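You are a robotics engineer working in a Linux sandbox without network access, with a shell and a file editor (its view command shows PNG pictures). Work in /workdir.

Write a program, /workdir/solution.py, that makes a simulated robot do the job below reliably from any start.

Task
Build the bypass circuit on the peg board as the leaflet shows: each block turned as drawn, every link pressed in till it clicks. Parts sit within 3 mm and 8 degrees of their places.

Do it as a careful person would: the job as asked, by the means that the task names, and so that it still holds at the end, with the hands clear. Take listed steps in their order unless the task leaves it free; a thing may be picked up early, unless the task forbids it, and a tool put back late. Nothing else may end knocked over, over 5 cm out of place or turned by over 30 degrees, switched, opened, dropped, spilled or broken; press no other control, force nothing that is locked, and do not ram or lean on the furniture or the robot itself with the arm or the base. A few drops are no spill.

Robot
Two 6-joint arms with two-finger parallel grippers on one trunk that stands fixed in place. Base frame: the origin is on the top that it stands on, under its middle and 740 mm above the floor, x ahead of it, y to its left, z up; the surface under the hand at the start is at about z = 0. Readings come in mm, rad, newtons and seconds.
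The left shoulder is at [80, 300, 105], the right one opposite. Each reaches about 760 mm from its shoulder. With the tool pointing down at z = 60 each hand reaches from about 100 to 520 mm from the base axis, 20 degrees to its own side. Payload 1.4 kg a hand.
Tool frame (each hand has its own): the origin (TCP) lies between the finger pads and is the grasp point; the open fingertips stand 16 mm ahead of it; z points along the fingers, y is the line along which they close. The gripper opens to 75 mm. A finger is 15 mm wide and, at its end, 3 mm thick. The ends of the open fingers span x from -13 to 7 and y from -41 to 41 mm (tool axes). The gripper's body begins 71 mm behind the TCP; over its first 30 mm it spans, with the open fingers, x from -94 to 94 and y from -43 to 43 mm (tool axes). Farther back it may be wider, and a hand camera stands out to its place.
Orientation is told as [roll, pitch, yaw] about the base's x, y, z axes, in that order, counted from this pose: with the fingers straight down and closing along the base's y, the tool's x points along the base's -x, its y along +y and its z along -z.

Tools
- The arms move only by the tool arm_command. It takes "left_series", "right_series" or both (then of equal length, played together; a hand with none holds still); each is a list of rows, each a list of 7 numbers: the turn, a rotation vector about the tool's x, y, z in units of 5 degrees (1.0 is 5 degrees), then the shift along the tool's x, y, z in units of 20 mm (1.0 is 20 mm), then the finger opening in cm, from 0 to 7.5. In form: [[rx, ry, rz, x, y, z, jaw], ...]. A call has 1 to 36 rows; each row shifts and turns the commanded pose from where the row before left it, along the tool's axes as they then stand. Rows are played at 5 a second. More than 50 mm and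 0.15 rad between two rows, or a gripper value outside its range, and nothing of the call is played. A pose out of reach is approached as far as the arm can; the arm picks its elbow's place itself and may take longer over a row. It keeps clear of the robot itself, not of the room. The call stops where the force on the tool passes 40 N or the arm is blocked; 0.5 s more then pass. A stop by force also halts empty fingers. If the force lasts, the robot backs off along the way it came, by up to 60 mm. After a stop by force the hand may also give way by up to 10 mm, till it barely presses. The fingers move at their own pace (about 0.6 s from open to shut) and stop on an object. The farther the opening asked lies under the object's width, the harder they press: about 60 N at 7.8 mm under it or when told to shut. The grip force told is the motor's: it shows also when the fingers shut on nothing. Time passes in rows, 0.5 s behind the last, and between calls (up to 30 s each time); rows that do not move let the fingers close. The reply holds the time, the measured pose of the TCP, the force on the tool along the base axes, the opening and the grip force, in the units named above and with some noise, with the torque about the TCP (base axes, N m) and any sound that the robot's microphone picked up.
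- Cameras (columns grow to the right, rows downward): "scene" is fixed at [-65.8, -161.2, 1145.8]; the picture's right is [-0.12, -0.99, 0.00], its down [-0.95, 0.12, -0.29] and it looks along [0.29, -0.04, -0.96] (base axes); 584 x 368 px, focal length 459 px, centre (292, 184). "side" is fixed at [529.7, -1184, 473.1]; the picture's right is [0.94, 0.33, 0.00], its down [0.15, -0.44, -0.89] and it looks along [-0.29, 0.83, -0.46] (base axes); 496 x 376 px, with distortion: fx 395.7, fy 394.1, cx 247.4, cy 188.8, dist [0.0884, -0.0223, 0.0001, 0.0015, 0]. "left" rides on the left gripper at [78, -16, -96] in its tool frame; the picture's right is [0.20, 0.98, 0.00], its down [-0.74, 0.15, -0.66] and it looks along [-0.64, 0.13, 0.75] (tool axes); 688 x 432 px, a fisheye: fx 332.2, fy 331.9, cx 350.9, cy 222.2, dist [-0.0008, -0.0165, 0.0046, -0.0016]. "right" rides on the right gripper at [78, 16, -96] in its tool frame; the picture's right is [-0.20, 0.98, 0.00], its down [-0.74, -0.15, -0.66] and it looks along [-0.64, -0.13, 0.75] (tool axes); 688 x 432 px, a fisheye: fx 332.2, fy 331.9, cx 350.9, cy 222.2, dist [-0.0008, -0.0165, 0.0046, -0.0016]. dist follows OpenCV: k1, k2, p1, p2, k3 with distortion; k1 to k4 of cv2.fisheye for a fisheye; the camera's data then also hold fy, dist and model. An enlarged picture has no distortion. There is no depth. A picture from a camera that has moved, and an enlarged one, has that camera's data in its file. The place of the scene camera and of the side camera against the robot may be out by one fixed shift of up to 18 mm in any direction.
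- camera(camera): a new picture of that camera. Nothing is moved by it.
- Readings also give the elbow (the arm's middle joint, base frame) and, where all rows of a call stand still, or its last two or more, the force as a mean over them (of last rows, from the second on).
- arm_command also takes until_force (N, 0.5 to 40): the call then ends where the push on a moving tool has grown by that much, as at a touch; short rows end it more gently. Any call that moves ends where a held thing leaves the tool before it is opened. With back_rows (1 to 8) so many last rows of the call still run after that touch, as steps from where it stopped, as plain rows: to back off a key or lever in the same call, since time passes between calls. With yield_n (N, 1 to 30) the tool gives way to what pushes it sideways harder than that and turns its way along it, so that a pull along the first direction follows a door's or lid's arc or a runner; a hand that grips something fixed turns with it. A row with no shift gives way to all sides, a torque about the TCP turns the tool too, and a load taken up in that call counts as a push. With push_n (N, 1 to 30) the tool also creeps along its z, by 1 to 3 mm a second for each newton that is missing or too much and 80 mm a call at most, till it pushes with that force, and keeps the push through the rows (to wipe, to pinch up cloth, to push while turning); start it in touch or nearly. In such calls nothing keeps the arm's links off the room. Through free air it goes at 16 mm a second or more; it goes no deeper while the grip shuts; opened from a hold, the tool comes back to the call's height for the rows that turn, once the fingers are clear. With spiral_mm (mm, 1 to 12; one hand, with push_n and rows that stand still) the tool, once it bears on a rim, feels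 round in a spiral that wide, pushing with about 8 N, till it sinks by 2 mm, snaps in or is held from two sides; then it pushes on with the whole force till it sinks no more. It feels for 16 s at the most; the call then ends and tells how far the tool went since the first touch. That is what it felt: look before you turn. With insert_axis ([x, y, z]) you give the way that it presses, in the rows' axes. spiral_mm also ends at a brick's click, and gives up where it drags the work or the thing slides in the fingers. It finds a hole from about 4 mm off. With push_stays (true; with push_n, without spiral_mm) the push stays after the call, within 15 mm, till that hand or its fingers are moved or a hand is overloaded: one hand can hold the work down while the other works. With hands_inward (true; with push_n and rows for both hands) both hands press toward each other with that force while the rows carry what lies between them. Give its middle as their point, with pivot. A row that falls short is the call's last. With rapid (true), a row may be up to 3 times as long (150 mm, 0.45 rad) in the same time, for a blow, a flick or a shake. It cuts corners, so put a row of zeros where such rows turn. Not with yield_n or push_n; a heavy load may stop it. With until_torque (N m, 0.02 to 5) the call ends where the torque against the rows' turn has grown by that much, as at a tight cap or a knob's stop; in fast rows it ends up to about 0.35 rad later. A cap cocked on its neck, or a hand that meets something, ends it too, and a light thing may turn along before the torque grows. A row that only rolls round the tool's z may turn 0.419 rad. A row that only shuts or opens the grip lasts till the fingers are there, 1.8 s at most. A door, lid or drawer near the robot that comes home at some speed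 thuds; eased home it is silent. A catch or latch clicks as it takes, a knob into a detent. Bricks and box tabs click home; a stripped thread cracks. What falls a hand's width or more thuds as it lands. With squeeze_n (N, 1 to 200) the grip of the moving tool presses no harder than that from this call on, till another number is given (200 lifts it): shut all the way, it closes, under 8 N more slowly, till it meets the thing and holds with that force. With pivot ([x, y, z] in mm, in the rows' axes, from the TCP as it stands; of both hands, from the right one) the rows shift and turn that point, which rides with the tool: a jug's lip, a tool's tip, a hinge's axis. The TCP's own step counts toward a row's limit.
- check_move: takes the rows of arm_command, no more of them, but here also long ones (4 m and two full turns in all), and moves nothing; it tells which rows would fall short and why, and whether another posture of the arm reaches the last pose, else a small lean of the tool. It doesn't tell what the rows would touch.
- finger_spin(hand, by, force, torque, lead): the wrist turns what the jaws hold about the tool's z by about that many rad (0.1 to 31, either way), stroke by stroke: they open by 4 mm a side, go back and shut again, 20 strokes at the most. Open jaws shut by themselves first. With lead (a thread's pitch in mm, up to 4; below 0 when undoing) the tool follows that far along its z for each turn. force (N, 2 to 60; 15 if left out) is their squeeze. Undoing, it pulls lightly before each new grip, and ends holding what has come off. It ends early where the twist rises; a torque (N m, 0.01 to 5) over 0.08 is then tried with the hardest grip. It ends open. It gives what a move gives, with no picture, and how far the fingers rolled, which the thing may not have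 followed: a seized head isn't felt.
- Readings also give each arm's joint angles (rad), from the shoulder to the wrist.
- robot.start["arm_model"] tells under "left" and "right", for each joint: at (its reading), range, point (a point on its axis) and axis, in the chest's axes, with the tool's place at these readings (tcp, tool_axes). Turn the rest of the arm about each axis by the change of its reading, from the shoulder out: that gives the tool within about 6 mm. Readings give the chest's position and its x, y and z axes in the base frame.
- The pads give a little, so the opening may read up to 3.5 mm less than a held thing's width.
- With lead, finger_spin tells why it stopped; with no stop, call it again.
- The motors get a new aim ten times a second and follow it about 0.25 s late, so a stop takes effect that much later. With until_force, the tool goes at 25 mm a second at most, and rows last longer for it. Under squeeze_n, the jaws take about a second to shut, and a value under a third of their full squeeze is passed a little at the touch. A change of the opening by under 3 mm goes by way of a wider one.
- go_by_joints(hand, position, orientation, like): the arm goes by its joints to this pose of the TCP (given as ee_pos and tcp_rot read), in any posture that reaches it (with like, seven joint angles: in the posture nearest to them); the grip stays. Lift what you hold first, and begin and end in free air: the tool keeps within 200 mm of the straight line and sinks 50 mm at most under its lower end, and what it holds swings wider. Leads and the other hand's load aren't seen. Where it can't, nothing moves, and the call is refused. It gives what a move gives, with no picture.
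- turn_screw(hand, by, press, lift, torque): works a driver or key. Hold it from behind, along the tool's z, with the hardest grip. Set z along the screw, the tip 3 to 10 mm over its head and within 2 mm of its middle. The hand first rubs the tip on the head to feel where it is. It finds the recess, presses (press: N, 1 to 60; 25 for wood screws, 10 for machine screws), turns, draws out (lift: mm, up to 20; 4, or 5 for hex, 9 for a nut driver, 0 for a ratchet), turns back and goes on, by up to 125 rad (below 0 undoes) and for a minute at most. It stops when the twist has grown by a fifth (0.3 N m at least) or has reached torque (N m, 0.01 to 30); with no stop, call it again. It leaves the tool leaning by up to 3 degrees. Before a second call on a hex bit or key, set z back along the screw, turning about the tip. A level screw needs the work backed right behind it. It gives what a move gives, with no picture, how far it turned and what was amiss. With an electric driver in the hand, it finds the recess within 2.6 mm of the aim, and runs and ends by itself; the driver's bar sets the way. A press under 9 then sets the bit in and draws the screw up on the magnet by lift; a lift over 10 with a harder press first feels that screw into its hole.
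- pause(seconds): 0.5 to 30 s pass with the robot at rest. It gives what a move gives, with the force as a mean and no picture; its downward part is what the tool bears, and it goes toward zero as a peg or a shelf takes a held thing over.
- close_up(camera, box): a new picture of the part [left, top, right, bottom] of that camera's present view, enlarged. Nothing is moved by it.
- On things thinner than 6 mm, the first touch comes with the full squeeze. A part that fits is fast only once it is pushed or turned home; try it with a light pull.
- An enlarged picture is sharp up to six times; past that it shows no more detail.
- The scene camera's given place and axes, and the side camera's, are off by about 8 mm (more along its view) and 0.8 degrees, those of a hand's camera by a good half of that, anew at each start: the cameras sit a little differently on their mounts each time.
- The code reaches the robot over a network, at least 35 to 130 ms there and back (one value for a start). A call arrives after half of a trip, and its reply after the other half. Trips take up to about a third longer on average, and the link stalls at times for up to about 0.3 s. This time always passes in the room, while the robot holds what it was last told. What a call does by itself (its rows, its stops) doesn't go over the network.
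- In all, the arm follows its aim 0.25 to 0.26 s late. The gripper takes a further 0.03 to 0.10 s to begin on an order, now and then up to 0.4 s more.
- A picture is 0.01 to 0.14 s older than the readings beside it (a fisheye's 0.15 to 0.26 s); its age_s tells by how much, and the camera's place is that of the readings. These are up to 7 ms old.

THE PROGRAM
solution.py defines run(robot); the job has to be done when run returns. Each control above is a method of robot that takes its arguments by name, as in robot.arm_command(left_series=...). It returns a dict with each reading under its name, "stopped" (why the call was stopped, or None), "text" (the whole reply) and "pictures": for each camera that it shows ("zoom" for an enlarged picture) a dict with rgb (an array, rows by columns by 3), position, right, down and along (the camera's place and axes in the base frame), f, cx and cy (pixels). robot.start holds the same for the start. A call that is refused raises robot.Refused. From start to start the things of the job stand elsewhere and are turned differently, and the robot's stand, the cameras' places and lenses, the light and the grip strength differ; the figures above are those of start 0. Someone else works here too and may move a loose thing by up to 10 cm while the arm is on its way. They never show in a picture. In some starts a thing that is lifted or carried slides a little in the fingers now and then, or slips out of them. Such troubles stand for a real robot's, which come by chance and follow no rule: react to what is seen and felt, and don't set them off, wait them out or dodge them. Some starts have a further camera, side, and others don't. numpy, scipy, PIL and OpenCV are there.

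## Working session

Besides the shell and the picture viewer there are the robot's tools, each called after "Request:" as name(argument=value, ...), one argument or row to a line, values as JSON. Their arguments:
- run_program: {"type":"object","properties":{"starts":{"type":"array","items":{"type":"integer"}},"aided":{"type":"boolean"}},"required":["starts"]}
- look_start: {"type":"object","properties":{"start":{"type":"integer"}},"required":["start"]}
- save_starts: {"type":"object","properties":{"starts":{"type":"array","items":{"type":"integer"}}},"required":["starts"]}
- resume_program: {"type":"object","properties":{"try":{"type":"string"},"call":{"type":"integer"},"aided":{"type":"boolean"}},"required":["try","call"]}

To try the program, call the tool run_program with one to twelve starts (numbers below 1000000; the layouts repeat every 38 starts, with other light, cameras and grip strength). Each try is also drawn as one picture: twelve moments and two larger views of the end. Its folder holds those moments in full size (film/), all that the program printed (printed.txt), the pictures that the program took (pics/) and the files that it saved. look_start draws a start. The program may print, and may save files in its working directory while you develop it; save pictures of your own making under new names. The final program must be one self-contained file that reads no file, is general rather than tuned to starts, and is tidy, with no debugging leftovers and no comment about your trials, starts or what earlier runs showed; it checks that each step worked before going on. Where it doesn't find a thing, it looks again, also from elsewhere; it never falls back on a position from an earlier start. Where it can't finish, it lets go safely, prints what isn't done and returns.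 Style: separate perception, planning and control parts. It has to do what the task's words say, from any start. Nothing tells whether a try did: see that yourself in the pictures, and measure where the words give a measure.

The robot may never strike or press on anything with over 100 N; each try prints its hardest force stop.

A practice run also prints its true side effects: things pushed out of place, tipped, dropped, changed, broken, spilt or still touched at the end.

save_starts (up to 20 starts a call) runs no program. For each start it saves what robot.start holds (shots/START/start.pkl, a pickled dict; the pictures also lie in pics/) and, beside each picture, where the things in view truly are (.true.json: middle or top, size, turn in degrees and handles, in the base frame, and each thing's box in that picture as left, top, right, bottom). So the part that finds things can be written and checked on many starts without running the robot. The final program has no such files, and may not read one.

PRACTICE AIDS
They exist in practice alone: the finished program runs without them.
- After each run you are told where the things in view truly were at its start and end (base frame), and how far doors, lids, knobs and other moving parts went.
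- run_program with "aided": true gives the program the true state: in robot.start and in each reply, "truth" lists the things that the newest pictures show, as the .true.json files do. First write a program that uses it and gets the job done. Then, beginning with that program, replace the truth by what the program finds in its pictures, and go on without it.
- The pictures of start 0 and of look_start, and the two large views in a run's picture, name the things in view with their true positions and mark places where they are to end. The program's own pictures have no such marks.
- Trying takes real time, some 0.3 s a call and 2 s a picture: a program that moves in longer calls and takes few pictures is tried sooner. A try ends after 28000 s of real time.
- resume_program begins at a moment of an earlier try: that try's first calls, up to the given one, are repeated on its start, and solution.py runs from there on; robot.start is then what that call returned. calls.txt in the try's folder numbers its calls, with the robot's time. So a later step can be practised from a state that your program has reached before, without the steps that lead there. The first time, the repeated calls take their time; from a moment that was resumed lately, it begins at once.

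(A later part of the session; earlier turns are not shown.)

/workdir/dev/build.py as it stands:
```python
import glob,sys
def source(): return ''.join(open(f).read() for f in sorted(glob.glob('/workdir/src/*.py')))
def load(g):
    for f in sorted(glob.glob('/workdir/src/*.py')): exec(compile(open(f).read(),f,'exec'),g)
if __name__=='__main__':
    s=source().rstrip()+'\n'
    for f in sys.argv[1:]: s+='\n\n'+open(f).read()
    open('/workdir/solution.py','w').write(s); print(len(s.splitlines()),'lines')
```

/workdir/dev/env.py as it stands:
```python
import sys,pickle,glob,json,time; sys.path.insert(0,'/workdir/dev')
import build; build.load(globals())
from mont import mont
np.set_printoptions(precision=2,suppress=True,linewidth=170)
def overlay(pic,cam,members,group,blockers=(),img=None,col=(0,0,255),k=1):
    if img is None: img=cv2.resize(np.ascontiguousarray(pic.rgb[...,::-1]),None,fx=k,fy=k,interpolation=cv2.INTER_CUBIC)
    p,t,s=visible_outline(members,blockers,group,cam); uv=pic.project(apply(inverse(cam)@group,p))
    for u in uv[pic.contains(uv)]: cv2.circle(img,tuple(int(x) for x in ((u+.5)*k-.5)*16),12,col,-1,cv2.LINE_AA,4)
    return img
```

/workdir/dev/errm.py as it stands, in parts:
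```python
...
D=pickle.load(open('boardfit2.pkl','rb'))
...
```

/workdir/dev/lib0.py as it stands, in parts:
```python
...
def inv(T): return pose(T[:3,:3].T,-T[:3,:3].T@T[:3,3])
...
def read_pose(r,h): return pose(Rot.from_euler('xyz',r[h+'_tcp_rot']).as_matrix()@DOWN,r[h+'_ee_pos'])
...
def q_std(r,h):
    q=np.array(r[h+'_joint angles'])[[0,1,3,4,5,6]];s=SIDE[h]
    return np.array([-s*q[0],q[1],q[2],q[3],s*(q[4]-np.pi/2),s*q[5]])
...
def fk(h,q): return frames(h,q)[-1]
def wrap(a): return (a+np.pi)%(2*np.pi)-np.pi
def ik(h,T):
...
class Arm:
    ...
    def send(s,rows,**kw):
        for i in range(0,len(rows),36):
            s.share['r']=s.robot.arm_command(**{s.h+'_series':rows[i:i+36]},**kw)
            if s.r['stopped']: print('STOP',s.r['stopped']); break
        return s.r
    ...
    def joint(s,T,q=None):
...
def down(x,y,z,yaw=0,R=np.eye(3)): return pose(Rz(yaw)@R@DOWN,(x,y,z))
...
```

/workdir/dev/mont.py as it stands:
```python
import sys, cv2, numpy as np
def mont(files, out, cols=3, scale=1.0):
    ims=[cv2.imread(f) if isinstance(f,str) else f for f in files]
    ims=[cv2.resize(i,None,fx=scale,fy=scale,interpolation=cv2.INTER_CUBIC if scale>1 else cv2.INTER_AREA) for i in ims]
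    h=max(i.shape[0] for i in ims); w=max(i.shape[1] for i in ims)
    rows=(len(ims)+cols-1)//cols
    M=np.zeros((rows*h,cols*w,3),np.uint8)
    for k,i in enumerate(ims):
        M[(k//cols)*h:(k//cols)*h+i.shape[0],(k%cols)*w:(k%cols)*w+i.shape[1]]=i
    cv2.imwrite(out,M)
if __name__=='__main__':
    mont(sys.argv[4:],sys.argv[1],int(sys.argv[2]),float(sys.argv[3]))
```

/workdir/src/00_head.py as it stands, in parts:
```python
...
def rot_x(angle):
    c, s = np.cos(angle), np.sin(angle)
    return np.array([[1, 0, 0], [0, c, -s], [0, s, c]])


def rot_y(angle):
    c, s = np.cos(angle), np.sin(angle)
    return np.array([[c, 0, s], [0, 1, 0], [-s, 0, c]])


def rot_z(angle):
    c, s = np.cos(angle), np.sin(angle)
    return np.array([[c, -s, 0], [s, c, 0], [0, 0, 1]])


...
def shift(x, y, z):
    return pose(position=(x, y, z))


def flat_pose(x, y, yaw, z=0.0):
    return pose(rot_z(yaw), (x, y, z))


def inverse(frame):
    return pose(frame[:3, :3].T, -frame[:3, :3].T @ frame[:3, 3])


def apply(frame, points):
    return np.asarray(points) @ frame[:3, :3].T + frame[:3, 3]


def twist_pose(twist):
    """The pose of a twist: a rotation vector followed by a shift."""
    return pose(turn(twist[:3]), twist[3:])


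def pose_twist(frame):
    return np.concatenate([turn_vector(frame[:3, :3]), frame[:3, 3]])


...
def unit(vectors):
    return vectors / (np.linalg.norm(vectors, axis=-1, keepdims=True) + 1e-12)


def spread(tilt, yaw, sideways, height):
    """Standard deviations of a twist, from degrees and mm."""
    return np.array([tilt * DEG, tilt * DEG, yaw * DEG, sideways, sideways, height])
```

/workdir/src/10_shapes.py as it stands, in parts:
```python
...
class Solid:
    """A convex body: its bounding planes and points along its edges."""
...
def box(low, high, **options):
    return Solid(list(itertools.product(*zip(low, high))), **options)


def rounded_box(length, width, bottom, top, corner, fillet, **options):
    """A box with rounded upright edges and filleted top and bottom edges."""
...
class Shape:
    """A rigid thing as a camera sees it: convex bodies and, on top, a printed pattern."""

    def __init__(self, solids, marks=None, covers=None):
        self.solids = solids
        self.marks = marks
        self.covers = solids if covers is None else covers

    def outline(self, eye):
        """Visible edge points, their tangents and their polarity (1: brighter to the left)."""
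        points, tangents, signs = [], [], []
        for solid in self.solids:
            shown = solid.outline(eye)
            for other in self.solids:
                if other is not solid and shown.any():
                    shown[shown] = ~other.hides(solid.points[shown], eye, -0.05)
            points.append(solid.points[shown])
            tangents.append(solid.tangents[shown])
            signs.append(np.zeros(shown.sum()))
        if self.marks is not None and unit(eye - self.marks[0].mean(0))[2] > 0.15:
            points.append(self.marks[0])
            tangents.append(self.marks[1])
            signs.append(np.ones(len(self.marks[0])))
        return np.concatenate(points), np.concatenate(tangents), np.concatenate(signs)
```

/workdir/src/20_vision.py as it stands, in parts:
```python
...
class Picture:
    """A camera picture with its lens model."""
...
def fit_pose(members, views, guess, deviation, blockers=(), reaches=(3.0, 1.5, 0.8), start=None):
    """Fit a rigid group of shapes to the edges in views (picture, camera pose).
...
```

View /workdir/dev/m1.png

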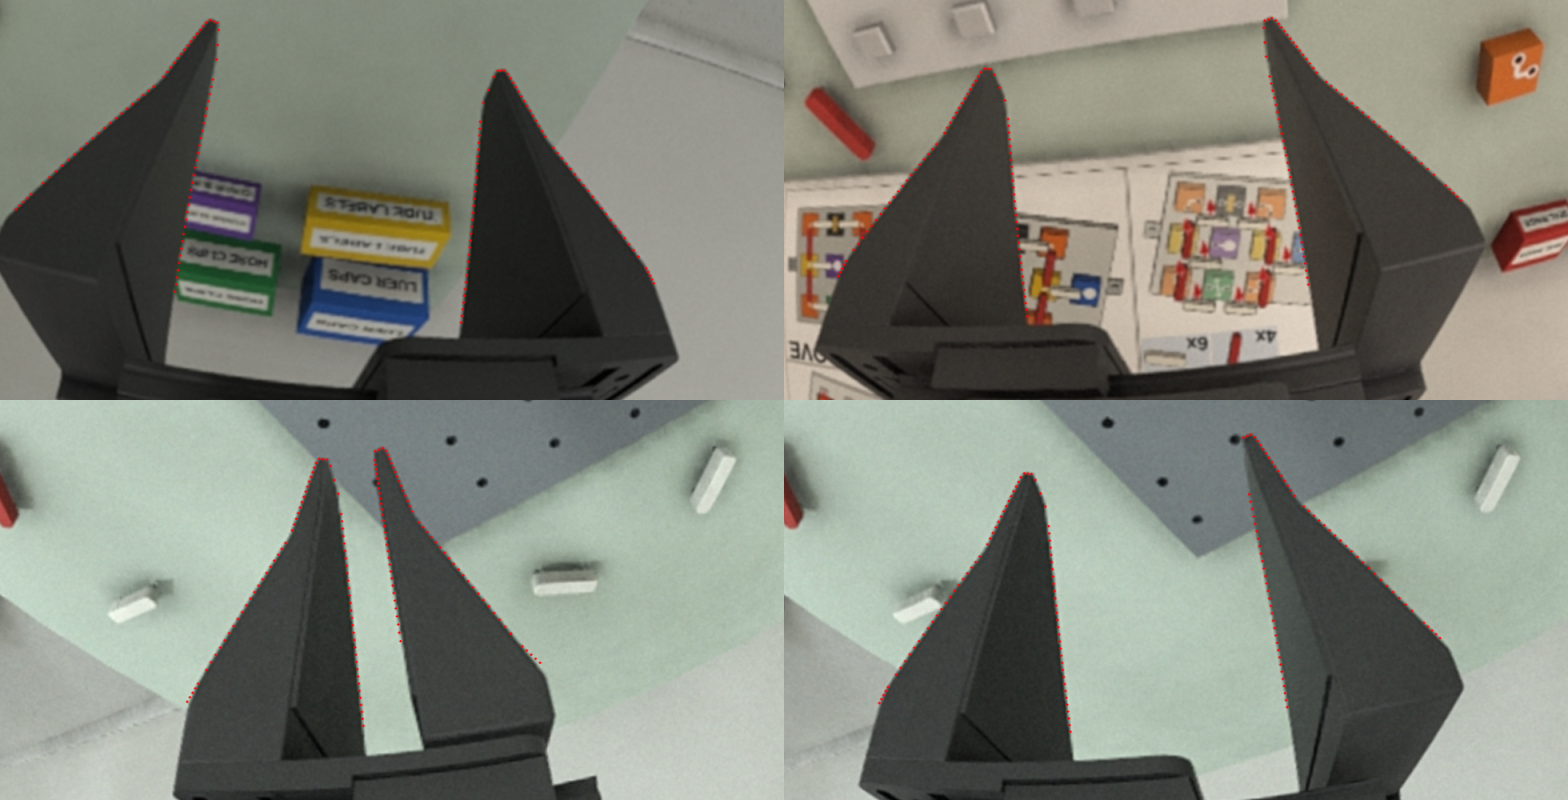

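```bash
cd /workdir/dev; cat > t.py <<'E'
from lib0 import *
np.set_printoptions(precision=2)
log=pickle.load(open('/workdir/runs/010_start7/log.pkl','rb'))
C=np.degrees([l[0] for l in log]); Q=np.degrees([q_std(l[1],'right') for l in log]); Q2=np.degrees([ik('right',read_pose(l[1],'right')) for l in log])
for k in range(2):
    for i in range(31*k,31*k+28): print('%5.2f'%(C[i,0]-C[31*k,0]),Q[i]-C[31*k],(Q2[i]-Q[i]) if k==0 else '',log[i][1]['right_ft_force'])
    print()
E
python3 t.py
```

```text
 0.00 [ 0.    0.46 -0.29  0.63 -0.01 -0.4 ] [ 0.03 -0.13  0.09 -0.1  -0.   -0.03] [0.6, -0.4, 0.4]
-2.00 [-1.72 -1.95 -1.78 -1.2  -1.62 -1.49] [ 0.09  0.11 -0.08  0.09  0.06  0.04] [0.1, -0.2, -0.8]
-1.85 [-1.83 -1.95 -1.78 -1.49 -1.67 -1.6 ] [ 0.07  0.03  0.02  0.03 -0.04 -0.06] [1.9, 0.0, 0.4]
-1.70 [-1.49 -1.83 -1.72 -1.49 -1.67 -1.6 ] [-0.01 -0.05  0.08 -0.07 -0.04 -0.09] [0.8, -0.3, 0.9]
-1.55 [-1.49 -1.83 -1.32 -1.49 -1.62 -1.6 ] [-0.04  0.02 -0.08  0.02 -0.01  0.05] [-1.1, -0.6, -0.4]
-1.40 [-1.49 -1.55 -1.38 -1.49 -1.62 -1.6 ] [-0.05  0.07 -0.04  0.04  0.06  0.06] [-1.0, 0.8, -0.3]
-1.25 [-1.43 -1.55 -1.03 -1.49 -1.5  -1.6 ] [ 0.1   0.01 -0.04 -0.02 -0.11  0.02] [-0.8, 0.5, -0.1]
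-1.10 [-1.32 -1.43 -1.03 -1.49 -1.5  -1.6 ] [-0.02  0.02  0.03  0.02  0.08  0.14] [1.0, -0.6, -0.9]
-0.95 [-1.03 -1.03 -1.03 -1.38 -1.27 -1.38] [-0.01 -0.    0.04  0.02  0.05  0.02] [-0.4, 0.5, 0.2]
-0.80 [-0.92 -0.8  -0.69 -1.26 -1.27 -1.38] [-0.03  0.01 -0.02 -0.1   0.06  0.03] [-1.2, 0.1, -0.1]
-0.65 [-0.92 -0.8  -0.52 -1.26 -0.93 -0.97] [ 0.01 -0.03  0.01  0.01  0.04 -0.  ] [1.4, -0.4, 0.4]
-0.50 [-0.63 -0.63 -0.52 -0.97 -0.93 -0.92] [ 0.09  0.08 -0.04  0.07  0.05 -0.03] [-0.4, 1.3, -0.6]
-0.65 [-0.63 -0.52 -0.63 -0.86 -0.93 -0.92] [ 0.03 -0.04  0.06 -0.03  0.06  0.03] [-0.8, -0.1, -1.0]
-0.80 [-0.92 -0.63 -0.69 -0.97 -0.93 -0.92] [ 0.    0.05 -0.06  0.11  0.06  0.06] [-0.5, 0.1, -1.6]
-0.95 [-0.92 -0.74 -0.8  -0.97 -0.93 -0.97] [-0.04  0.04 -0.04  0.05 -0.07  0.05] [0.9, -0.3, -0.9]
-1.10 [-1.2  -0.8  -1.03 -0.97 -0.99 -0.97] [-0.   -0.05  0.05 -0.   -0.02 -0.05] [0.4, 0.1, -0.6]
-1.25 [-1.2  -1.2  -1.32 -0.97 -1.1  -0.97] [-0.   -0.03  0.01  0.01  0.02 -0.05] [1.1, -0.8, -0.2]
-1.40 [-1.43 -1.15 -1.38 -0.97 -1.1  -0.97] [ 0.03  0.03 -0.13  0.09  0.02 -0.02] [-1.1, 0.7, -0.4]
-1.55 [-1.43 -1.43 -1.38 -1.09 -1.1  -0.97] [-0.01 -0.    0.01 -0.01  0.01 -0.1 ] [-0.2, 0.2, -1.3]
-1.70 [-1.6  -1.55 -1.6  -1.2  -1.21 -1.32] [-0.03  0.07 -0.06  0.05  0.03  0.04] [-0.4, 0.7, -0.4]
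-1.85 [-2.01 -1.6  -1.72 -1.26 -1.27 -1.32] [ 0.02 -0.03  0.02 -0.04  0.02 -0.01] [-0.5, -0.4, -1.0]
-2.00 [-2.12 -1.83 -1.78 -1.38 -1.39 -1.49] [-0.04  0.08 -0.04 -0.03 -0.02 -0.06] [0.2, -0.6, -0.3]
 0.00 [-0.11 -0.11 -0.63 -0.17 -0.53 -0.57] [ 0.04 -0.02 -0.06  0.01 -0.03 -0.15] [-0.4, 0.6, 0.5]
-0.50 [-0.52 -0.23 -0.69  0.11 -0.53 -0.4 ] [ 0.05 -0.    0.03 -0.04 -0.01 -0.05] [-1.2, 0.7, -0.5]
 0.00 [-0.23 -0.11 -0.29  0.11 -0.18 -0.29] [ 0.01 -0.02  0.03 -0.04 -0.06 -0.01] [-0.3, -0.2, 0.3]
-1.00 [-1.2  -0.8  -0.8  -0.4  -0.53 -0.4 ] [-0.03 -0.06  0.05 -0.07  0.1   0.03] [0.9, 0.6, 0.4]
 0.00 [-0.29 -0.4   0.   -0.4  -0.3  -0.29] [ 0.01 -0.06  0.05 -0.01 -0.01 -0.07] [-0.4, 0.2, 0.5]
 0.00 [-0.29 -0.11  0.   -0.4  -0.3  -0.29] [ 0.03 -0.09  0.08 -0.   -0.01 -0.09] [-1.1, -0.4, -0.5]

 0.00 [ 0.11 -0.29  0.34  0.4  -0.53 -0.92]  [-2.7, 0.7, -1.6]
-2.00 [-2.01 -1.83 -1.95 -1.09 -1.62 -1.26]  [0.0, 0.0, 0.4]
-1.85 [-1.89 -2.01 -1.15 -1.78 -1.85 -1.66]  [1.3, -1.0, 0.1]
-1.70 [-1.72 -2.01 -1.15 -1.78 -1.85 -1.66]  [1.3, -1.4, 0.3]
-1.55 [-1.49 -1.89 -1.09 -1.78 -1.73 -1.66]  [1.3, 0.5, -0.2]
-1.40 [-1.43 -1.83 -0.86 -1.78 -1.73 -1.66]  [1.5, 0.0, 0.3]
-1.25 [-1.32 -1.72 -0.97 -1.66 -1.62 -1.55]  [-1.5, 0.4, 0.3]
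-1.10 [-1.09 -1.43 -0.97 -1.6  -1.62 -1.55]  [-1.4, 0.1, -0.3]
-0.95 [-0.92 -1.09 -0.97 -1.38 -1.5  -1.43]  [-2.8, 1.2, -1.0]
-0.80 [-0.69 -0.92 -0.86 -1.26 -1.33 -1.32]  [-1.7, 0.9, -1.2]
-0.65 [-0.63 -0.8  -0.86 -0.86 -1.21 -1.15]  [-2.7, 0.8, -1.9]
-0.50 [-0.69 -0.8  -0.34 -0.8  -0.64 -0.86]  [-2.8, 0.6, -0.5]
-0.65 [-0.69 -0.69 -0.97 -0.69 -0.64 -0.86]  [-2.7, 0.1, -1.6]
-0.80 [-0.92 -0.63 -1.15 -0.69 -0.64 -0.86]  [1.0, -0.4, 0.6]
-0.95 [-0.8  -0.69 -0.97 -0.69 -0.76 -0.92]  [2.4, -0.8, 0.7]
-1.10 [-1.03 -1.09 -0.57 -0.86 -0.81 -0.86]  [2.8, -0.6, 1.6]
-1.25 [-1.2  -1.2  -0.57 -0.97 -0.81 -0.86]  [2.5, 0.0, -0.5]
-1.40 [-1.32 -1.43 -0.97 -1.09 -1.04 -1.15]  [0.2, 0.1, -0.3]
-1.55 [-1.43 -1.43 -1.38 -1.09 -1.21 -1.26]  [-0.1, 0.3, -0.9]
-1.70 [-1.6  -1.6  -1.38 -1.2  -1.33 -1.32]  [0.2, 0.6, 0.9]
-1.85 [-1.89 -1.6  -2.29 -1.2  -1.44 -1.32]  [-0.7, 0.7, -0.9]
-2.00 [-1.89 -1.89 -1.66 -1.6  -1.85 -1.66]  [2.8, -1.4, 0.1]
 0.00 [-0.11 -0.52  0.06 -0.8  -0.81 -0.86]  [0.2, 0.2, 0.5]
-0.50 [-0.52 -0.63  0.11 -0.57 -0.53 -0.46]  [1.1, -1.0, -1.2]
 0.00 [-0.11  0.   -0.46 -0.17 -0.41 -0.46]  [-0.1, 1.0, -0.5]
-1.00 [-1.03 -1.03 -0.46 -0.57 -0.64 -0.46]  [0.6, 0.3, -0.6]
 0.00 [ 0.   -0.69  0.46 -0.57 -0.41 -0.46]  [0.0, -0.3, -0.4]
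 0.00 [ 0.11 -0.52  0.46 -0.46 -0.41 -0.46]  [-1.7, 1.3, 0.7]
```

```bash
cd /workdir; cat > solution.py <<'E'
import sys; sys.path.insert(0,'/workdir/dev')
from lib0 import *
def run(robot):
    sh={'r':robot.start}; A=Arm(robot,'right',sh); h='right'; out=open('out.txt','w'); np.set_printoptions(precision=1)
    for q0 in ([-0.3,0.75,0.95,1.44,0.,0.8],[-0.3,0.2,1.8,1.14,0,0]):
        A.joint(None,q0); T0=A.T; cmd=np.zeros(3)
        def go(d,n,still=0,**kw):
            nonlocal cmd
            d=np.array(d,float); cmd=cmd+d; r=A.send([[0,0,0,*(d/n/20),7.5]]*n+[[0,0,0,0,0,0,7.5]]*still,**kw)
            return (inv(T0)@A.T)[:3,3]-cmd
        P=lambda name,v: print(name,*v,file=out)
        P('zero1',[go([0,0,0],1) for k in range(6)])
        P('zero5',[go([0,0,0],5) for k in range(5)])
        P('y.5/1',[go([0,.5,0],1) for k in range(8)])
        P('x.5/4',[go([.5,0,0],4) for k in range(8)])
        P('x-.5/1+3',[go([-.5,0,0],1,3) for k in range(8)])
        P('z10/2',[go([0,0,s*10],2) for s in (-1,1)*4])
        P('z10/10',[go([0,0,s*10],10) for s in (-1,1)*4])
        P('z2/2',[go([0,0,s*2],2) for s in (-1,)*4+(1,)*5])
        P('z10/3uf',[go([0,0,s*10],3,until_force=15) for s in (-1,1)*3])
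    out.close()
E
```

```text
(no output)
```

Request:
run_program(
  starts=[7],
)

```text
start 7: the program ran to its end; ended at 177 s after 134 calls; force stops 0; side effects: none; picture: runs/011_start7/film.png
truly, at the start (base frame, mm): inlet block middle [151.0, 14.0, 9.0], turned -92.0 degrees; outlet block middle [332.0, 175.0, 9.0], turned -170.0 degrees; tee block middle [201.0, 474.0, 9.0], turned 42.0 degrees; tee block middle [535.0, 293.0, 9.0], turned -56.0 degrees; coil block middle [284.0, 251.0, 9.0], turned 98.0 degrees; sensor block middle [315.0, 379.0, 9.0], turned -53.0 degrees; elbow block middle [187.0, 220.0, 9.0], turned 7.0 degrees; elbow block middle [392.0, 299.0, 9.0], turned -83.0 degrees; elbow block middle [419.0, 162.0, 9.0], turned 13.0 degrees; elbow block middle [347.0, 477.0, 9.0], turned -147.0 degrees; short link middle [253.0, -158.0, 9.0], turned -143.0 degrees; short link middle [116.0, -96.0, 9.0], turned -31.0 degrees; short link middle [45.0, -141.0, 9.0], turned -77.0 degrees; short link middle [85.0, -46.0, 9.0], turned -176.0 degrees; short link middle [228.0, -397.0, 9.0], turned 20.0 degrees; short link middle [330.0, -434.0, 9.0], turned -111.0 degrees
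truly, at the end (base frame, mm): inlet block middle [151.0, 14.0, 9.0], turned -92.0 degrees; outlet block middle [332.0, 175.0, 9.0], turned -170.0 degrees; tee block middle [201.0, 474.0, 9.0], turned 42.0 degrees; tee block middle [535.0, 293.0, 9.0], turned -56.0 degrees; coil block middle [284.0, 251.0, 9.0], turned 98.0 degrees; sensor block middle [315.0, 379.0, 9.0], turned -53.0 degrees; elbow block middle [187.0, 220.0, 9.0], turned 7.0 degrees; elbow block middle [392.0, 299.0, 9.0], turned -83.0 degrees; elbow block middle [419.0, 162.0, 9.0], turned 13.0 degrees; elbow block middle [347.0, 477.0, 9.0], turned -147.0 degrees; short link middle [253.0, -158.0, 9.0], turned -143.0 degrees; short link middle [116.0, -96.0, 9.0], turned -31.0 degrees; short link middle [45.0, -141.0, 9.0], turned -77.0 degrees; short link middle [85.0, -46.0, 9.0], turned -176.0 degrees; short link middle [228.0, -397.0, 9.0], turned 20.0 degrees; short link middle [330.0, -434.0, 9.0], turned -111.0 degrees
```

```bash
cd /workdir; cat runs/011_start7/out.txt
```

```text
zero1 [-0.3 -1.2 -0.2] [-0.2 -1.3 -0.2] [-0.3 -1.3 -0.2] [-1.4 -1.6  0. ] [-0.8 -1.7  0.1] [-0.9 -1.8  0.1]
zero5 [-0.9 -1.8  0.1] [-0.9 -1.9  0.1] [-0.9 -1.8  0.2] [-0.9 -1.8  0.2] [-1.  -1.9  0.2]
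y.5/1 [-1.2 -2.1  0.3] [-0.7 -2.2  1.1] [ 0.5 -1.3  2.6] [ 0.7 -1.3  2.9] [ 1.6 -0.9  4. ] [2.2 0.3 4.8] [ 1.8 -0.4  4.9] [1.5 0.1 4.6]
x.5/4 [1.6 0.  4.4] [2.  0.6 3.8] [1.  0.8 3.8] [1.  0.1 3.7] [0.6 0.1 3.7] [ 0.9 -0.2  3.8] [0.9 0.6 4.5] [0.9 0.3 4.3]
x-.5/1+3 [1.1 0.1 4. ] [ 0.3 -0.   3.2] [ 0.4 -0.1  3.2] [0.7 0.  3.2] [-0.4 -0.7  1.5] [ 0.  -0.8  1.4] [ 0.5 -0.8  1.4] [-0.  -1.1  1.7]
z10/2 [-2.  -3.2  1.3] [1.9 0.5 2.4] [-1.8 -2.7  2.7] [1.2 0.7 1.5] [-2.2 -3.3  0.9] [1.4 0.1 1. ] [-1.7 -2.   3.7] [2.2 1.9 3.5]
z10/10 [-1.4 -2.4  2.6] [ 0.5 -0.2  0.6] [-1.7 -2.3  1.4] [ 0.9 -0.5  2.2] [-1.7 -2.3  2.5] [0.6 0.6 3. ] [-1.6 -2.   3.1] [ 1.  -0.7  1.7]
z2/2 [ 0.8 -0.6  3.6] [-0.  -0.3  4.6] [-1.2 -2.2  3.9] [-1.3 -2.   3.6] [-0.8 -1.5  2.3] [1.5 0.7 3.8] [1.7 0.3 3.5] [1.2 0.8 2.9] [0.8 0.7 3. ]
z10/3uf [-1.2 -1.8  3.3] [1.8 0.7 3.4] [-1.  -2.5  3.7] [ 1.2 -0.1  2.5] [-0.8 -2.4  4.1] [2.2 0.9 3.4]
zero1 [0.1 0.1 0.1] [0.1 0.1 0.1] [0.1 0.1 0.1] [0.2 0.  0.1] [0.2 0.  0.1] [0.2 0.  0.1]
zero5 [0.3 0.  0.1] [0.3 0.  0.1] [0.3 0.  0.1] [0.3 0.  0.1] [ 0.4 -0.   0.1]
y.5/1 [ 0.2 -0.  -0. ] [ 0.3 -0.1 -0.2] [-0.6 -0.3 -1.1] [-0.5 -0.6 -1.2] [-0.7 -0.1 -1. ] [-0.6 -0.5 -1. ] [-0.6 -0.4 -1.6] [-0.6 -0.9 -1.6]
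x.5/4 [-1.1 -0.2 -1.7] [-1.6 -0.2 -1.7] [-1.8 -0.5 -1.4] [-2.4  0.6 -1.7] [-1.5 -0.3 -1.8] [-1.9 -0.2 -1.6] [-1.8 -0.7 -1.1] [-1.9 -0.7 -1.5]
x-.5/1+3 [-1.5 -0.7 -1.5] [-1.1 -0.7 -1.6] [-0.7 -0.8 -1.5] [-0.6 -0.2 -1.6] [-1.4  0.  -1.9] [-1.  -0.  -1.9] [-0.6 -0.  -2. ] [-1.8 -0.3 -2.3]
z10/2 [-4.5  0.6 -0.3] [-0.8 -0.  -3.7] [-4.1  0.  -0.2] [-1.   0.1 -4.1] [-4.2  0.  -0.4] [-0.8 -0.4 -4. ] [-3.7 -0.8  0.2] [-0.3 -0.1 -3.3]
z10/10 [-3.   0.1 -0.1] [-0.5  0.3 -3.4] [-3.9  0.2 -0.3] [-1.1  0.1 -4. ] [-2.5  0.3  0.1] [-0.3 -0.3 -3.3] [-2.6  0.2  0.1] [-1.1 -0.  -3.4]
z2/2 [-2.3  0.3 -2.2] [-2.5  0.1 -0.5] [-3.3  0.1 -0.6] [-3.3 -0.3 -0.3] [-3.3 -0.5 -2.2] [-2.2  0.3 -3.3] [-0.5  0.  -3. ] [-0.5  0.1 -3.4] [-0.4 -0.1 -3.6]
z10/3uf [-3.4 -0.4 -0.5] [-0.4  0.1 -3.9] [-2.9 -0.3  0.2] [ 0.5  0.  -3.6] [-2.7 -0.4  0.9] [ 0.1 -0.2 -3.8]
```

```bash
cd /workdir/dev
cat > t.py <<'E'
from errm import *
for key,ds in D.items():
    h=key[1]; Mn=inverse(ds[0]['tool'])@ds[0]['told']
    a=np.array([pose_twist(inverse(lib0.fk(h,d['q']))@d['tool']) for d in ds]); b=np.array([pose_twist(inverse(lib0.fk(h,d['q']))@d['told']@inverse(Mn)) for d in ds]); c=np.array([pose_twist(inverse(d['tool'])@d['told']@inverse(Mn)) for d in ds])
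    k=np.array([1/DEG]*3+[1]*3)
    print(key,'fk-tool mean',a.mean(0)*k); print(' tool',np.sqrt(np.abs(a.var(0)+c.var(0)-b.var(0))/2)*k,'\n fk',np.sqrt(np.abs(a.var(0)+b.var(0)-c.var(0))/2)*k,'\n told',np.sqrt(np.abs(b.var(0)+c.var(0)-a.var(0))/2)*k)
e=[]
for n in range(20):
    d=pickle.load(open(f'/workdir/shots/{n}/start.pkl','rb'))
    for h in ('left','right'): e.append(pose_twist(inverse(lib0.fk(h,lib0.q_std(d,h)))@lib0.read_pose(d,h)))
print(np.abs(e).max(0))
E
python3 t.py
```

```text
('0', 'right') fk-tool mean [ 0.011 -0.003 -0.006 -0.032  0.008 -0.024]
 tool [0.039 0.036 0.029 0.094 0.052 0.078] 
 fk [0.047 0.058 0.043 0.187 0.201 0.203] 
 told [0.004 0.018 0.02  0.24  0.335 0.121]
('7', 'right') fk-tool mean [-0.008  0.014 -0.008  0.084 -0.067 -0.101]
 tool [0.038 0.033 0.035 0.148 0.103 0.047] 
 fk [0.036 0.047 0.044 0.224 0.235 0.184] 
 told [0.062 0.03  0.016 0.351 0.366 0.164]
('7', 'left') fk-tool mean [ 0.008 -0.003 -0.016  0.084  0.017 -0.061]
 tool [0.035 0.031 0.032 0.077 0.102 0.114] 
 fk [0.042 0.041 0.043 0.251 0.179 0.199] 
 told [0.037 0.057 0.016 0.234 0.165 0.116]
[0.002 0.003 0.002 0.374 0.745 0.553]
```

```bash
cd /workdir; python3 - <<'E'
import pickle,sys,cv2
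sys.path.insert(0,'dev')
from mont import mont
log=pickle.load(open('runs/009_start0/log.pkl','rb'))
ims=[l[2]['rgb'][...,::-1].copy()[60:620,60:620] for l in log if l[0] in('outlet','elbow','sensor')]
log=pickle.load(open('runs/004_start0/log.pkl','rb'))
ims.append(cv2.resize(log[0]['pictures']['zoom']['rgb'][260:372,140:252,::-1].copy(),None,fx=5,fy=5,interpolation=cv2.INTER_CUBIC))
mont(ims,'dev/m1.png',4,0.65)
E
```

```text
(no output)
```

View /workdir/dev/m1.png

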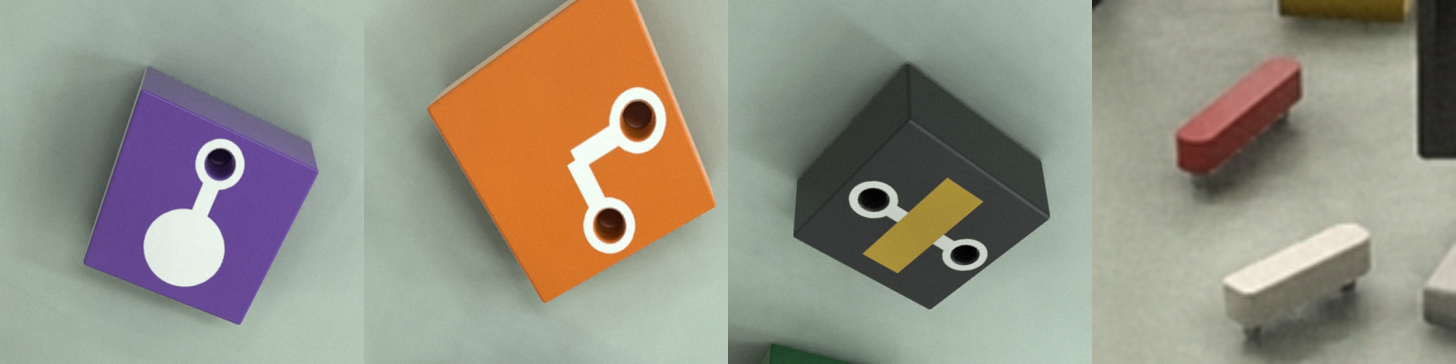

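```bash
cd /workdir; cat > src/12_parts.py <<'E'
# ======================================================================
# The kit, the leaflet's plan and the gripper
# ======================================================================

BLOCK_WIDTH, BLOCK_HEIGHT, PORT = 40.0, 18.0, 13.0
LINK_WIDTH, PIN_LENGTH, PIN_RADIUS = 12.0, 6.0, 2.0
BOARD_SIZE = np.array([204.0, 244.0, 10.0])
RACK_SIZE = np.array([216.0, 168.0, 10.0])
PEG_WIDTH, PEG_HEIGHT, PEG_CHAMFER = 18.0, 7.0, 1.6
PRINT_SCALE = 10


def block_print(ports, discs=(), strips=(), width=3.6):
    """The bright print on a block's top, as a picture with x to the right and y down."""
    def pixels(points):
        return np.round((np.array(points, float) + BLOCK_WIDTH / 2) * PRINT_SCALE - 0.5).astype(np.int32)

    image = np.zeros((int(BLOCK_WIDTH * PRINT_SCALE),) * 2, np.uint8)
    for a, b, *own_width in strips:
        a, b = np.array(a, float), np.array(b, float)
        across = unit(b - a)[::-1] * [1, -1] * (own_width[0] if own_width else width) / 2
        cv2.fillConvexPoly(image, pixels([a - across, a + across, b + across, b - across]), 255)
    rings = [(port, 5.15, 255) for port in ports] + [(port, 3.35, 0) for port in ports]
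    for centre, radius, value in [(*disc, 255) for disc in discs] + rings:
        cv2.circle(image, tuple(map(int, pixels(centre))), round(radius * PRINT_SCALE), value, -1)
    return image


def print_outline(image):
    """Points and tangents round the print, with the bright side to their left."""
    points, tangents = [], []
    for contour in cv2.findContours(image, cv2.RETR_LIST, cv2.CHAIN_APPROX_NONE)[0]:
        line = (contour[::-1, 0] + 0.5) / PRINT_SCALE - BLOCK_WIDTH / 2
        points.append(line[::PRINT_SCALE])
        tangents.append(unit(np.roll(line, -5, 0) - np.roll(line, 5, 0))[::PRINT_SCALE])
    return (np.insert(np.concatenate(points), 2, BLOCK_HEIGHT, 1), np.insert(np.concatenate(tangents), 2, 0, 1))


@dataclass(eq=False)
class Kind:
    """A kind of part.  Its frame stands on the table under the upright part's middle."""
    name: str
    shape: Shape
    colour: tuple             # of its body, as a share of the table's red, green and blue
    size: np.ndarray
    period: float             # the turn about z after which it looks the same
    print: np.ndarray = None

    @property
    def is_link(self):
        return self.print is None

    @property
    def centre(self):
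        """The middle of its body."""
        return np.array([0, 0, (self.size[2] + self.is_link * PIN_LENGTH) / 2])


def block_kind(name, colour, period, image):
    body = rounded_box(BLOCK_WIDTH, BLOCK_WIDTH, 0, BLOCK_HEIGHT, 0.6, 0.5)
    size = np.array([BLOCK_WIDTH, BLOCK_WIDTH, BLOCK_HEIGHT])
    return Kind(name, Shape([body], print_outline(image), [box(size * [-0.5, -0.5, 0], size * [0.5, 0.5, 1])]),
                colour, size, period, image)


def link_kind(name, colour, pitch):
    span = pitch - 2 * PORT
    size = np.array([span + LINK_WIDTH, LINK_WIDTH, PIN_LENGTH + LINK_WIDTH])
    body = rounded_box(size[0], LINK_WIDTH, PIN_LENGTH, size[2], 4.0, 0.8, spacing=1.0)
    ring = PIN_RADIUS * np.exp(1j * np.arange(10) * np.pi / 5)
    pins = [Solid([(x + p.real, p.imag, z) for p in ring for z in (0, PIN_LENGTH)], spacing=1.0, creases=False)
            for x in (-span / 2, span / 2)]
    cover = box([-size[0] / 2, -LINK_WIDTH / 2, PIN_LENGTH], [size[0] / 2, LINK_WIDTH / 2, size[2]])
    return Kind(name, Shape([body, *pins], covers=[cover]), colour, size, np.pi)


EAST, NORTH, WEST, SOUTH, MIDDLE = (PORT, 0), (0, PORT), (-PORT, 0), (0, -PORT), (0, 0)
WELL_PRINT = block_print([EAST], [((-7.2, 0), 9.2)], [(MIDDLE, EAST)])
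COIL_STRIPS = [(WEST, (-3.9, 0)), ((-5, 0), (-5, 15.4)), ((-5, 14.3), (0, 14.3)), ((0, 15.4), (0, -15.4)),
               ((0, -14.3), (5, -14.3)), ((5, -15.4), (5, 0)), ((3.9, 0), EAST)]

INLET = block_kind("inlet block", (0.30, 0.52, 1.05), 2 * np.pi, WELL_PRINT)
OUTLET = block_kind("outlet block", (0.60, 0.33, 0.88), 2 * np.pi, WELL_PRINT)
TEE = block_kind("tee block", (1.25, 0.95, 0.25), 2 * np.pi,
                 block_print([EAST, NORTH, SOUTH], strips=[(MIDDLE, EAST), (NORTH, SOUTH)]))
ELBOW = block_kind("elbow block", (1.30, 0.62, 0.27), 2 * np.pi,
                   block_print([EAST, NORTH], strips=[(MIDDLE, EAST), (MIDDLE, NORTH)]))
COIL = block_kind("coil block", (0.38, 0.76, 0.48), np.pi, block_print([EAST, WEST], strips=COIL_STRIPS, width=2.2))
SENSOR = block_kind("sensor block", (0.35, 0.32, 0.34), np.pi,
                    block_print([EAST, WEST], strips=[(WEST, EAST), ((0, -14.4), (0, 14.4), 10.4)]))
WHITE_LINK = link_kind("short link", (1.28, 1.16, 1.20), 60)
RED_LINK = link_kind("long link", (1.05, 0.28, 0.30), 72)
KINDS = [INLET, OUTLET, TEE, ELBOW, COIL, SENSOR, WHITE_LINK, RED_LINK]


@dataclass(eq=False)
class Slot:
    """Where the leaflet puts a part.  The board's x points away from the robot, its y to the left."""
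    step: int
    kind: Kind
    x: float
    y: float
    degrees: float

    @property
    def pose(self):
        height = BOARD_SIZE[2] + self.kind.is_link * (BLOCK_HEIGHT - PIN_LENGTH)
        return flat_pose(self.x, self.y, self.degrees * DEG, height)

    def __str__(self):
        return f"{self.kind.name} at ({self.x}, {self.y}) on the board"


SLOTS = [
    Slot(2, INLET, 0, 90, -90), Slot(2, TEE, 0, 30, 90), Slot(2, OUTLET, 0, -30, -90), Slot(2, TEE, 0, -90, 90),
    Slot(3, ELBOW, 72, 30, 180), Slot(3, COIL, 72, -30, 90), Slot(3, ELBOW, 72, -90, 90),
    Slot(3, ELBOW, -72, 30, -90), Slot(3, SENSOR, -72, -30, 90), Slot(3, ELBOW, -72, -90, 0),
    *[Slot(4, RED_LINK, x, y, 0) for x in (36, -36) for y in (30, -90)],
    *[Slot(4, WHITE_LINK, x, y, 90) for x, y in ((0, 60), (0, -60), (72, 0), (72, -60), (-72, 0), (-72, -60))],
]

PLATE = Shape([rounded_box(BOARD_SIZE[0], BOARD_SIZE[1], 0, BOARD_SIZE[2], 2.0, 1.5, spacing=3.0)])
PEG = Shape([Solid([(sx * half, sy * half, z) for sx in (-1, 1) for sy in (-1, 1) for half, z in (
    (PEG_WIDTH / 2, 0), (PEG_WIDTH / 2, PEG_HEIGHT - PEG_CHAMFER), (PEG_WIDTH / 2 - PEG_CHAMFER, PEG_HEIGHT))])])

# A finger in the tool's frame, with y counted outward from half the opening.
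FINGER_SECTIONS = [  # z, least x, most x, least y, most y
    (16, -7, 6, -0.2, 2.8), (-11, -30, 6.2, 0.9, 7.6), (-46, -66, 6.2, 2.2, 22.5), (-62, -66, 6.2, 2.2, 26)]
FINGER_EDGES = np.array([
    [(5.73, -0.24, 15.61), (6.0, 2.69, 16.37)], [(6.0, 2.69, 16.37), (6.05, 7.58, -11.0)],
    [(6.05, 7.58, -11.0), (6.21, 22.12, -46.15)], [(-50.33, 2.15, -34.0), (-6.88, -0.32, 14.52)]])
FINGER_PIECES = {side: [Solid([(x, side * y, z) for z, *limits in pair for x in limits[:2] for y in limits[2:]])
                        for pair in zip(FINGER_SECTIONS, FINGER_SECTIONS[1:])] for side in (-1, 1)}
PALM = box((-96, -66, -101), (8, 66, -52))
FINGERTIP, PAD_MIDDLE = 16.0, -1.0


def finger_silhouette(opening):
    """The outline that the open fingers show to their camera."""
    points, tangents = [], []
    for side, (a, b) in itertools.product((-1, 1), FINGER_EDGES):
        for share in np.linspace(0.1, 0.9, 2 + int(np.linalg.norm(b - a) / 2)):
            points.append((a + share * (b - a) + [0, opening / 2, 0]) * [1, side, 1])
            tangents.append(unit(b - a) * [side, 1, side])
    return Shape([], (np.array(points), np.array(tangents)), one_sided=False)


def gripper_blockers(tool, opening, margin=1.0):
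    """The gripper as it hides things from a camera."""
    return [(PALM, tool, margin)] + [(piece, tool @ shift(0, side * opening / 2, 0), margin)
                                     for side, pieces in FINGER_PIECES.items() for piece in pieces]


E
python3 - <<'E'
import re
p='/workdir/src/10_shapes.py'; s=open(p).read()
s=s.replace('''    def __init__(self, solids, marks=None, covers=None):
        self.solids = solids
        self.marks = marks
''','''    def __init__(self, solids, marks=None, covers=None, one_sided=True):
        self.solids = solids
        self.marks = marks
        self.one_sided = one_sided
''').replace("if self.marks is not None and unit(eye - self.marks[0].mean(0))[2] > 0.15:","if self.marks is not None and (not self.one_sided or unit(eye - self.marks[0].mean(0))[2] > 0.15):")
open(p,'w').write(s)
E
cat > src/30_arm.py <<'E'
# ======================================================================
# The arms' kinematics and calibration
# ======================================================================

SIDES = {"left": 1, "right": -1}
DOWN = np.diag([-1.0, 1.0, -1.0])
SHOULDER_OFFSET, UPPER_ARM, FOREARM, WRIST_LINK = 20.0, 264.0, (245.0, 60.0), 74.0
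TCP_FROM_WRIST = np.array([-44.0, 0.0, -166.3])
BACKLASH = np.array([0.11, 0.06, 0.02, 0.04, 0.10, 0.08]) * DEG


def arm_base(side):
    return np.array([60.0, 300.0 * side, 105.0])


def joint_limits(side):
    """Of the turn, shoulder, elbow, wrist pitch, wrist swing and roll."""
    turn_range = (-3.0, 2.55) if side > 0 else (-2.55, 3.0)
    return np.array([turn_range, (-1.53, 2.05), (0.3, 3.05), (-1.535, 1.535), (-1.535, 1.535), (-2.055, 2.055)]).T


def joint_frames(side, joints):
    """The frames behind each joint and, last, the tool's."""
    steps = [pose(rot_z(joints[0]), arm_base(side)),
             pose(rot_y(joints[1]), (SHOULDER_OFFSET, 0, 0)),
             pose(rot_y(joints[2] - np.pi / 2), (0, 0, UPPER_ARM)),
             pose(rot_y(joints[3] - np.pi / 2), (FOREARM[0], 0, FOREARM[1])),
             pose(rot_x(joints[4]), (0, 0, -WRIST_LINK)),
             pose(rot_z(joints[5])),
             pose(DOWN, TCP_FROM_WRIST)]
    return list(itertools.accumulate(steps, np.matmul))


def forward(side, joints):
    return joint_frames(side, joints)[-1]


def solve_joints(side, tool):
    """The joint angles for a pose of the tool, or None if it is too far."""
    hand = tool[:3, :3] @ DOWN
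    wrist = tool[:3, 3] - hand @ TCP_FROM_WRIST - arm_base(side)
    heading = np.arctan2(wrist[1], wrist[0])
    local = rot_z(-heading) @ hand
    pitch = np.arctan2(local[0, 2], local[2, 2])
    ahead = np.hypot(wrist[0], wrist[1]) - SHOULDER_OFFSET + WRIST_LINK * np.sin(pitch)
    up = wrist[2] + WRIST_LINK * np.cos(pitch)
    forearm = np.hypot(*FOREARM)
    cosine = (ahead ** 2 + up ** 2 - UPPER_ARM ** 2 - forearm ** 2) / (2 * UPPER_ARM * forearm)
    if abs(cosine) > 1:
        return None
    bend = np.arccos(cosine)
    shoulder = np.arctan2(ahead, up) - np.arctan2(forearm * np.sin(bend), UPPER_ARM + forearm * np.cos(bend))
    elbow = bend + np.arctan2(FOREARM[1], FOREARM[0])
    return np.array([heading, shoulder, elbow, wrap(pitch + np.pi - shoulder - elbow),
                     np.arcsin(np.clip(-local[1, 2], -1, 1)), np.arctan2(local[1, 0], local[1, 1])])


def nominal_mount(side):
    """The hand camera's pose in the tool's frame, as designed."""
    along = unit(np.array([-0.643, 0.133 * side, 0.754]))
    right = unit(np.cross([0, 0, -1], along))
    return pose(np.stack([right, np.cross(along, right), along], 1), (78.2, -16.2 * side, -96.4))


class Calibration:
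    """A Kalman filter for the board's place, and each arm's joint errors and camera mount."""

    def __init__(self):
        self.state = np.zeros(27)
        arm = [1.0 * DEG, 1.0 * DEG, 1.5 * DEG, 2.0 * DEG, 2.0 * DEG, 2.0 * DEG, *spread(0.35, 0.35, 3.5, 3.5)]
        self.covariance = np.diag(np.square([30, 30, 3 * DEG, *arm, *arm]))

    def _arm(self, side, state):
        state = self.state if state is None else state
        return state[3:15] if side > 0 else state[15:]

    def board(self, state=None):
        return flat_pose(*(self.state if state is None else state)[:3])

    def offsets(self, side, state=None):
        return self._arm(side, state)[:6]

    def mount(self, side, state=None):
        return nominal_mount(side) @ twist_pose(self._arm(side, state)[6:])

    def camera(self, side, joints, state=None):
        return forward(side, joints + self.offsets(side, state)) @ self.mount(side, state)

    def _jacobian(self, function):
        value = function(self.state)
        return value, np.stack([(function(self.state + 1e-4 * axis) - value) / 1e-4 for axis in np.eye(27)], 1)

    def _update(self, mismatch, noise):
        """Drive mismatch(state) toward zero, unless it is far beyond belief."""
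        value, jacobian = self._jacobian(mismatch)
        weight = np.linalg.inv(jacobian @ self.covariance @ jacobian.T + noise)
        if value @ weight @ value > 50:
            return False
        gain = self.covariance @ jacobian.T @ weight
        self.state = self.state - gain @ value
        self.covariance = self.covariance - gain @ jacobian @ self.covariance
        return True

    def see_fingers(self, side, seen, covariance):
        """`seen` is the tool's pose in its own camera."""
        return self._update(lambda state: pose_twist(self.mount(side, state) @ seen), covariance)

    def see_board(self, side, joints, seen, covariance):
        def mismatch(state):
            return pose_twist(inverse(self.board(state)) @ self.camera(side, joints, state) @ seen)
        return self._update(mismatch, covariance + np.diag(spread(0.2, 0.2, 0.7, 0.6) ** 2))

    def see_height(self, side, joints, point, height, deviation):
        """A point in the camera's frame is known to lie at this height."""
        def mismatch(state):
            return apply(self.camera(side, joints, state), point)[2:] - height
        return self._update(mismatch, np.eye(1) * deviation ** 2)

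    def doubt(self, side, joints, frame):
        """How far a frame may seem shifted to this camera: deviations of a twist in that frame."""
        seen = inverse(self.camera(side, joints)) @ frame
        _, jacobian = self._jacobian(lambda state: pose_twist(inverse(frame) @ self.camera(side, joints, state) @ seen))
        return np.sqrt(np.diag(jacobian @ self.covariance @ jacobian.T))


E
cd dev; cat > t.py <<'E'
from env import *
import lib0
print(nominal_mount(1),nominal_mount(-1))
q=np.array([.3,.2,1.5,1.2,.3,-.5]); print(solve_joints(-1,forward(-1,q)),np.abs(forward(-1,q)-lib0.fk('right',q)).max())
ims=[]
for k in KINDS[:6]:
    im=cv2.cvtColor(k.print,cv2.COLOR_GRAY2BGR); p,t=k.shape.marks
    for a,b in zip(p,t): u=(a[:2]+20)*10; cv2.line(im,tuple(map(int,u)),tuple(map(int,u+6*np.array([-b[1],b[0]]))),(0,0,255),2)
    ims.append(im[::-1].copy())
mont(ims,'m1.png',6,.5)
d=pickle.load(open('/workdir/shots/3/start.pkl','rb'))
for h,s in SIDES.items():
    pic=Picture(d['pictures'][h]); t=time.time(); M=nominal_mount(s); G=[(finger_silhouette(74.95),inverse(M))]
    f=fit_pose(G,[(pic,M)],M,spread(.35,.35,3.5,3.5),reaches=(8,5,3,1.5,.8,.6)); print(f.support,f.count,pose_twist(inverse(M)@f.pose),time.time()-t)
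E
python3 t.py
```

```text
[[  0.203  -0.738  -0.643  78.2  ]
 [  0.979   0.153   0.133 -16.2  ]
 [  0.     -0.657   0.754 -96.4  ]
 [  0.      0.      0.      1.   ]] [[ -0.203  -0.738  -0.643  78.2  ]
 [  0.979  -0.153  -0.133  16.2  ]
 [  0.     -0.657   0.754 -96.4  ]
 [  0.      0.      0.      1.   ]]
[ 0.3  0.2  1.5  1.2  0.3 -0.5] 2.842170943040401e-14
0.9794520547945206 146 [ 0.004 -0.001  0.004 -1.48   0.238  0.448] 0.010570764541625977
0.9657534246575342 146 [ 0.002 -0.004 -0.003 -1.573 -5.1   -5.398] 0.010035991668701172
```

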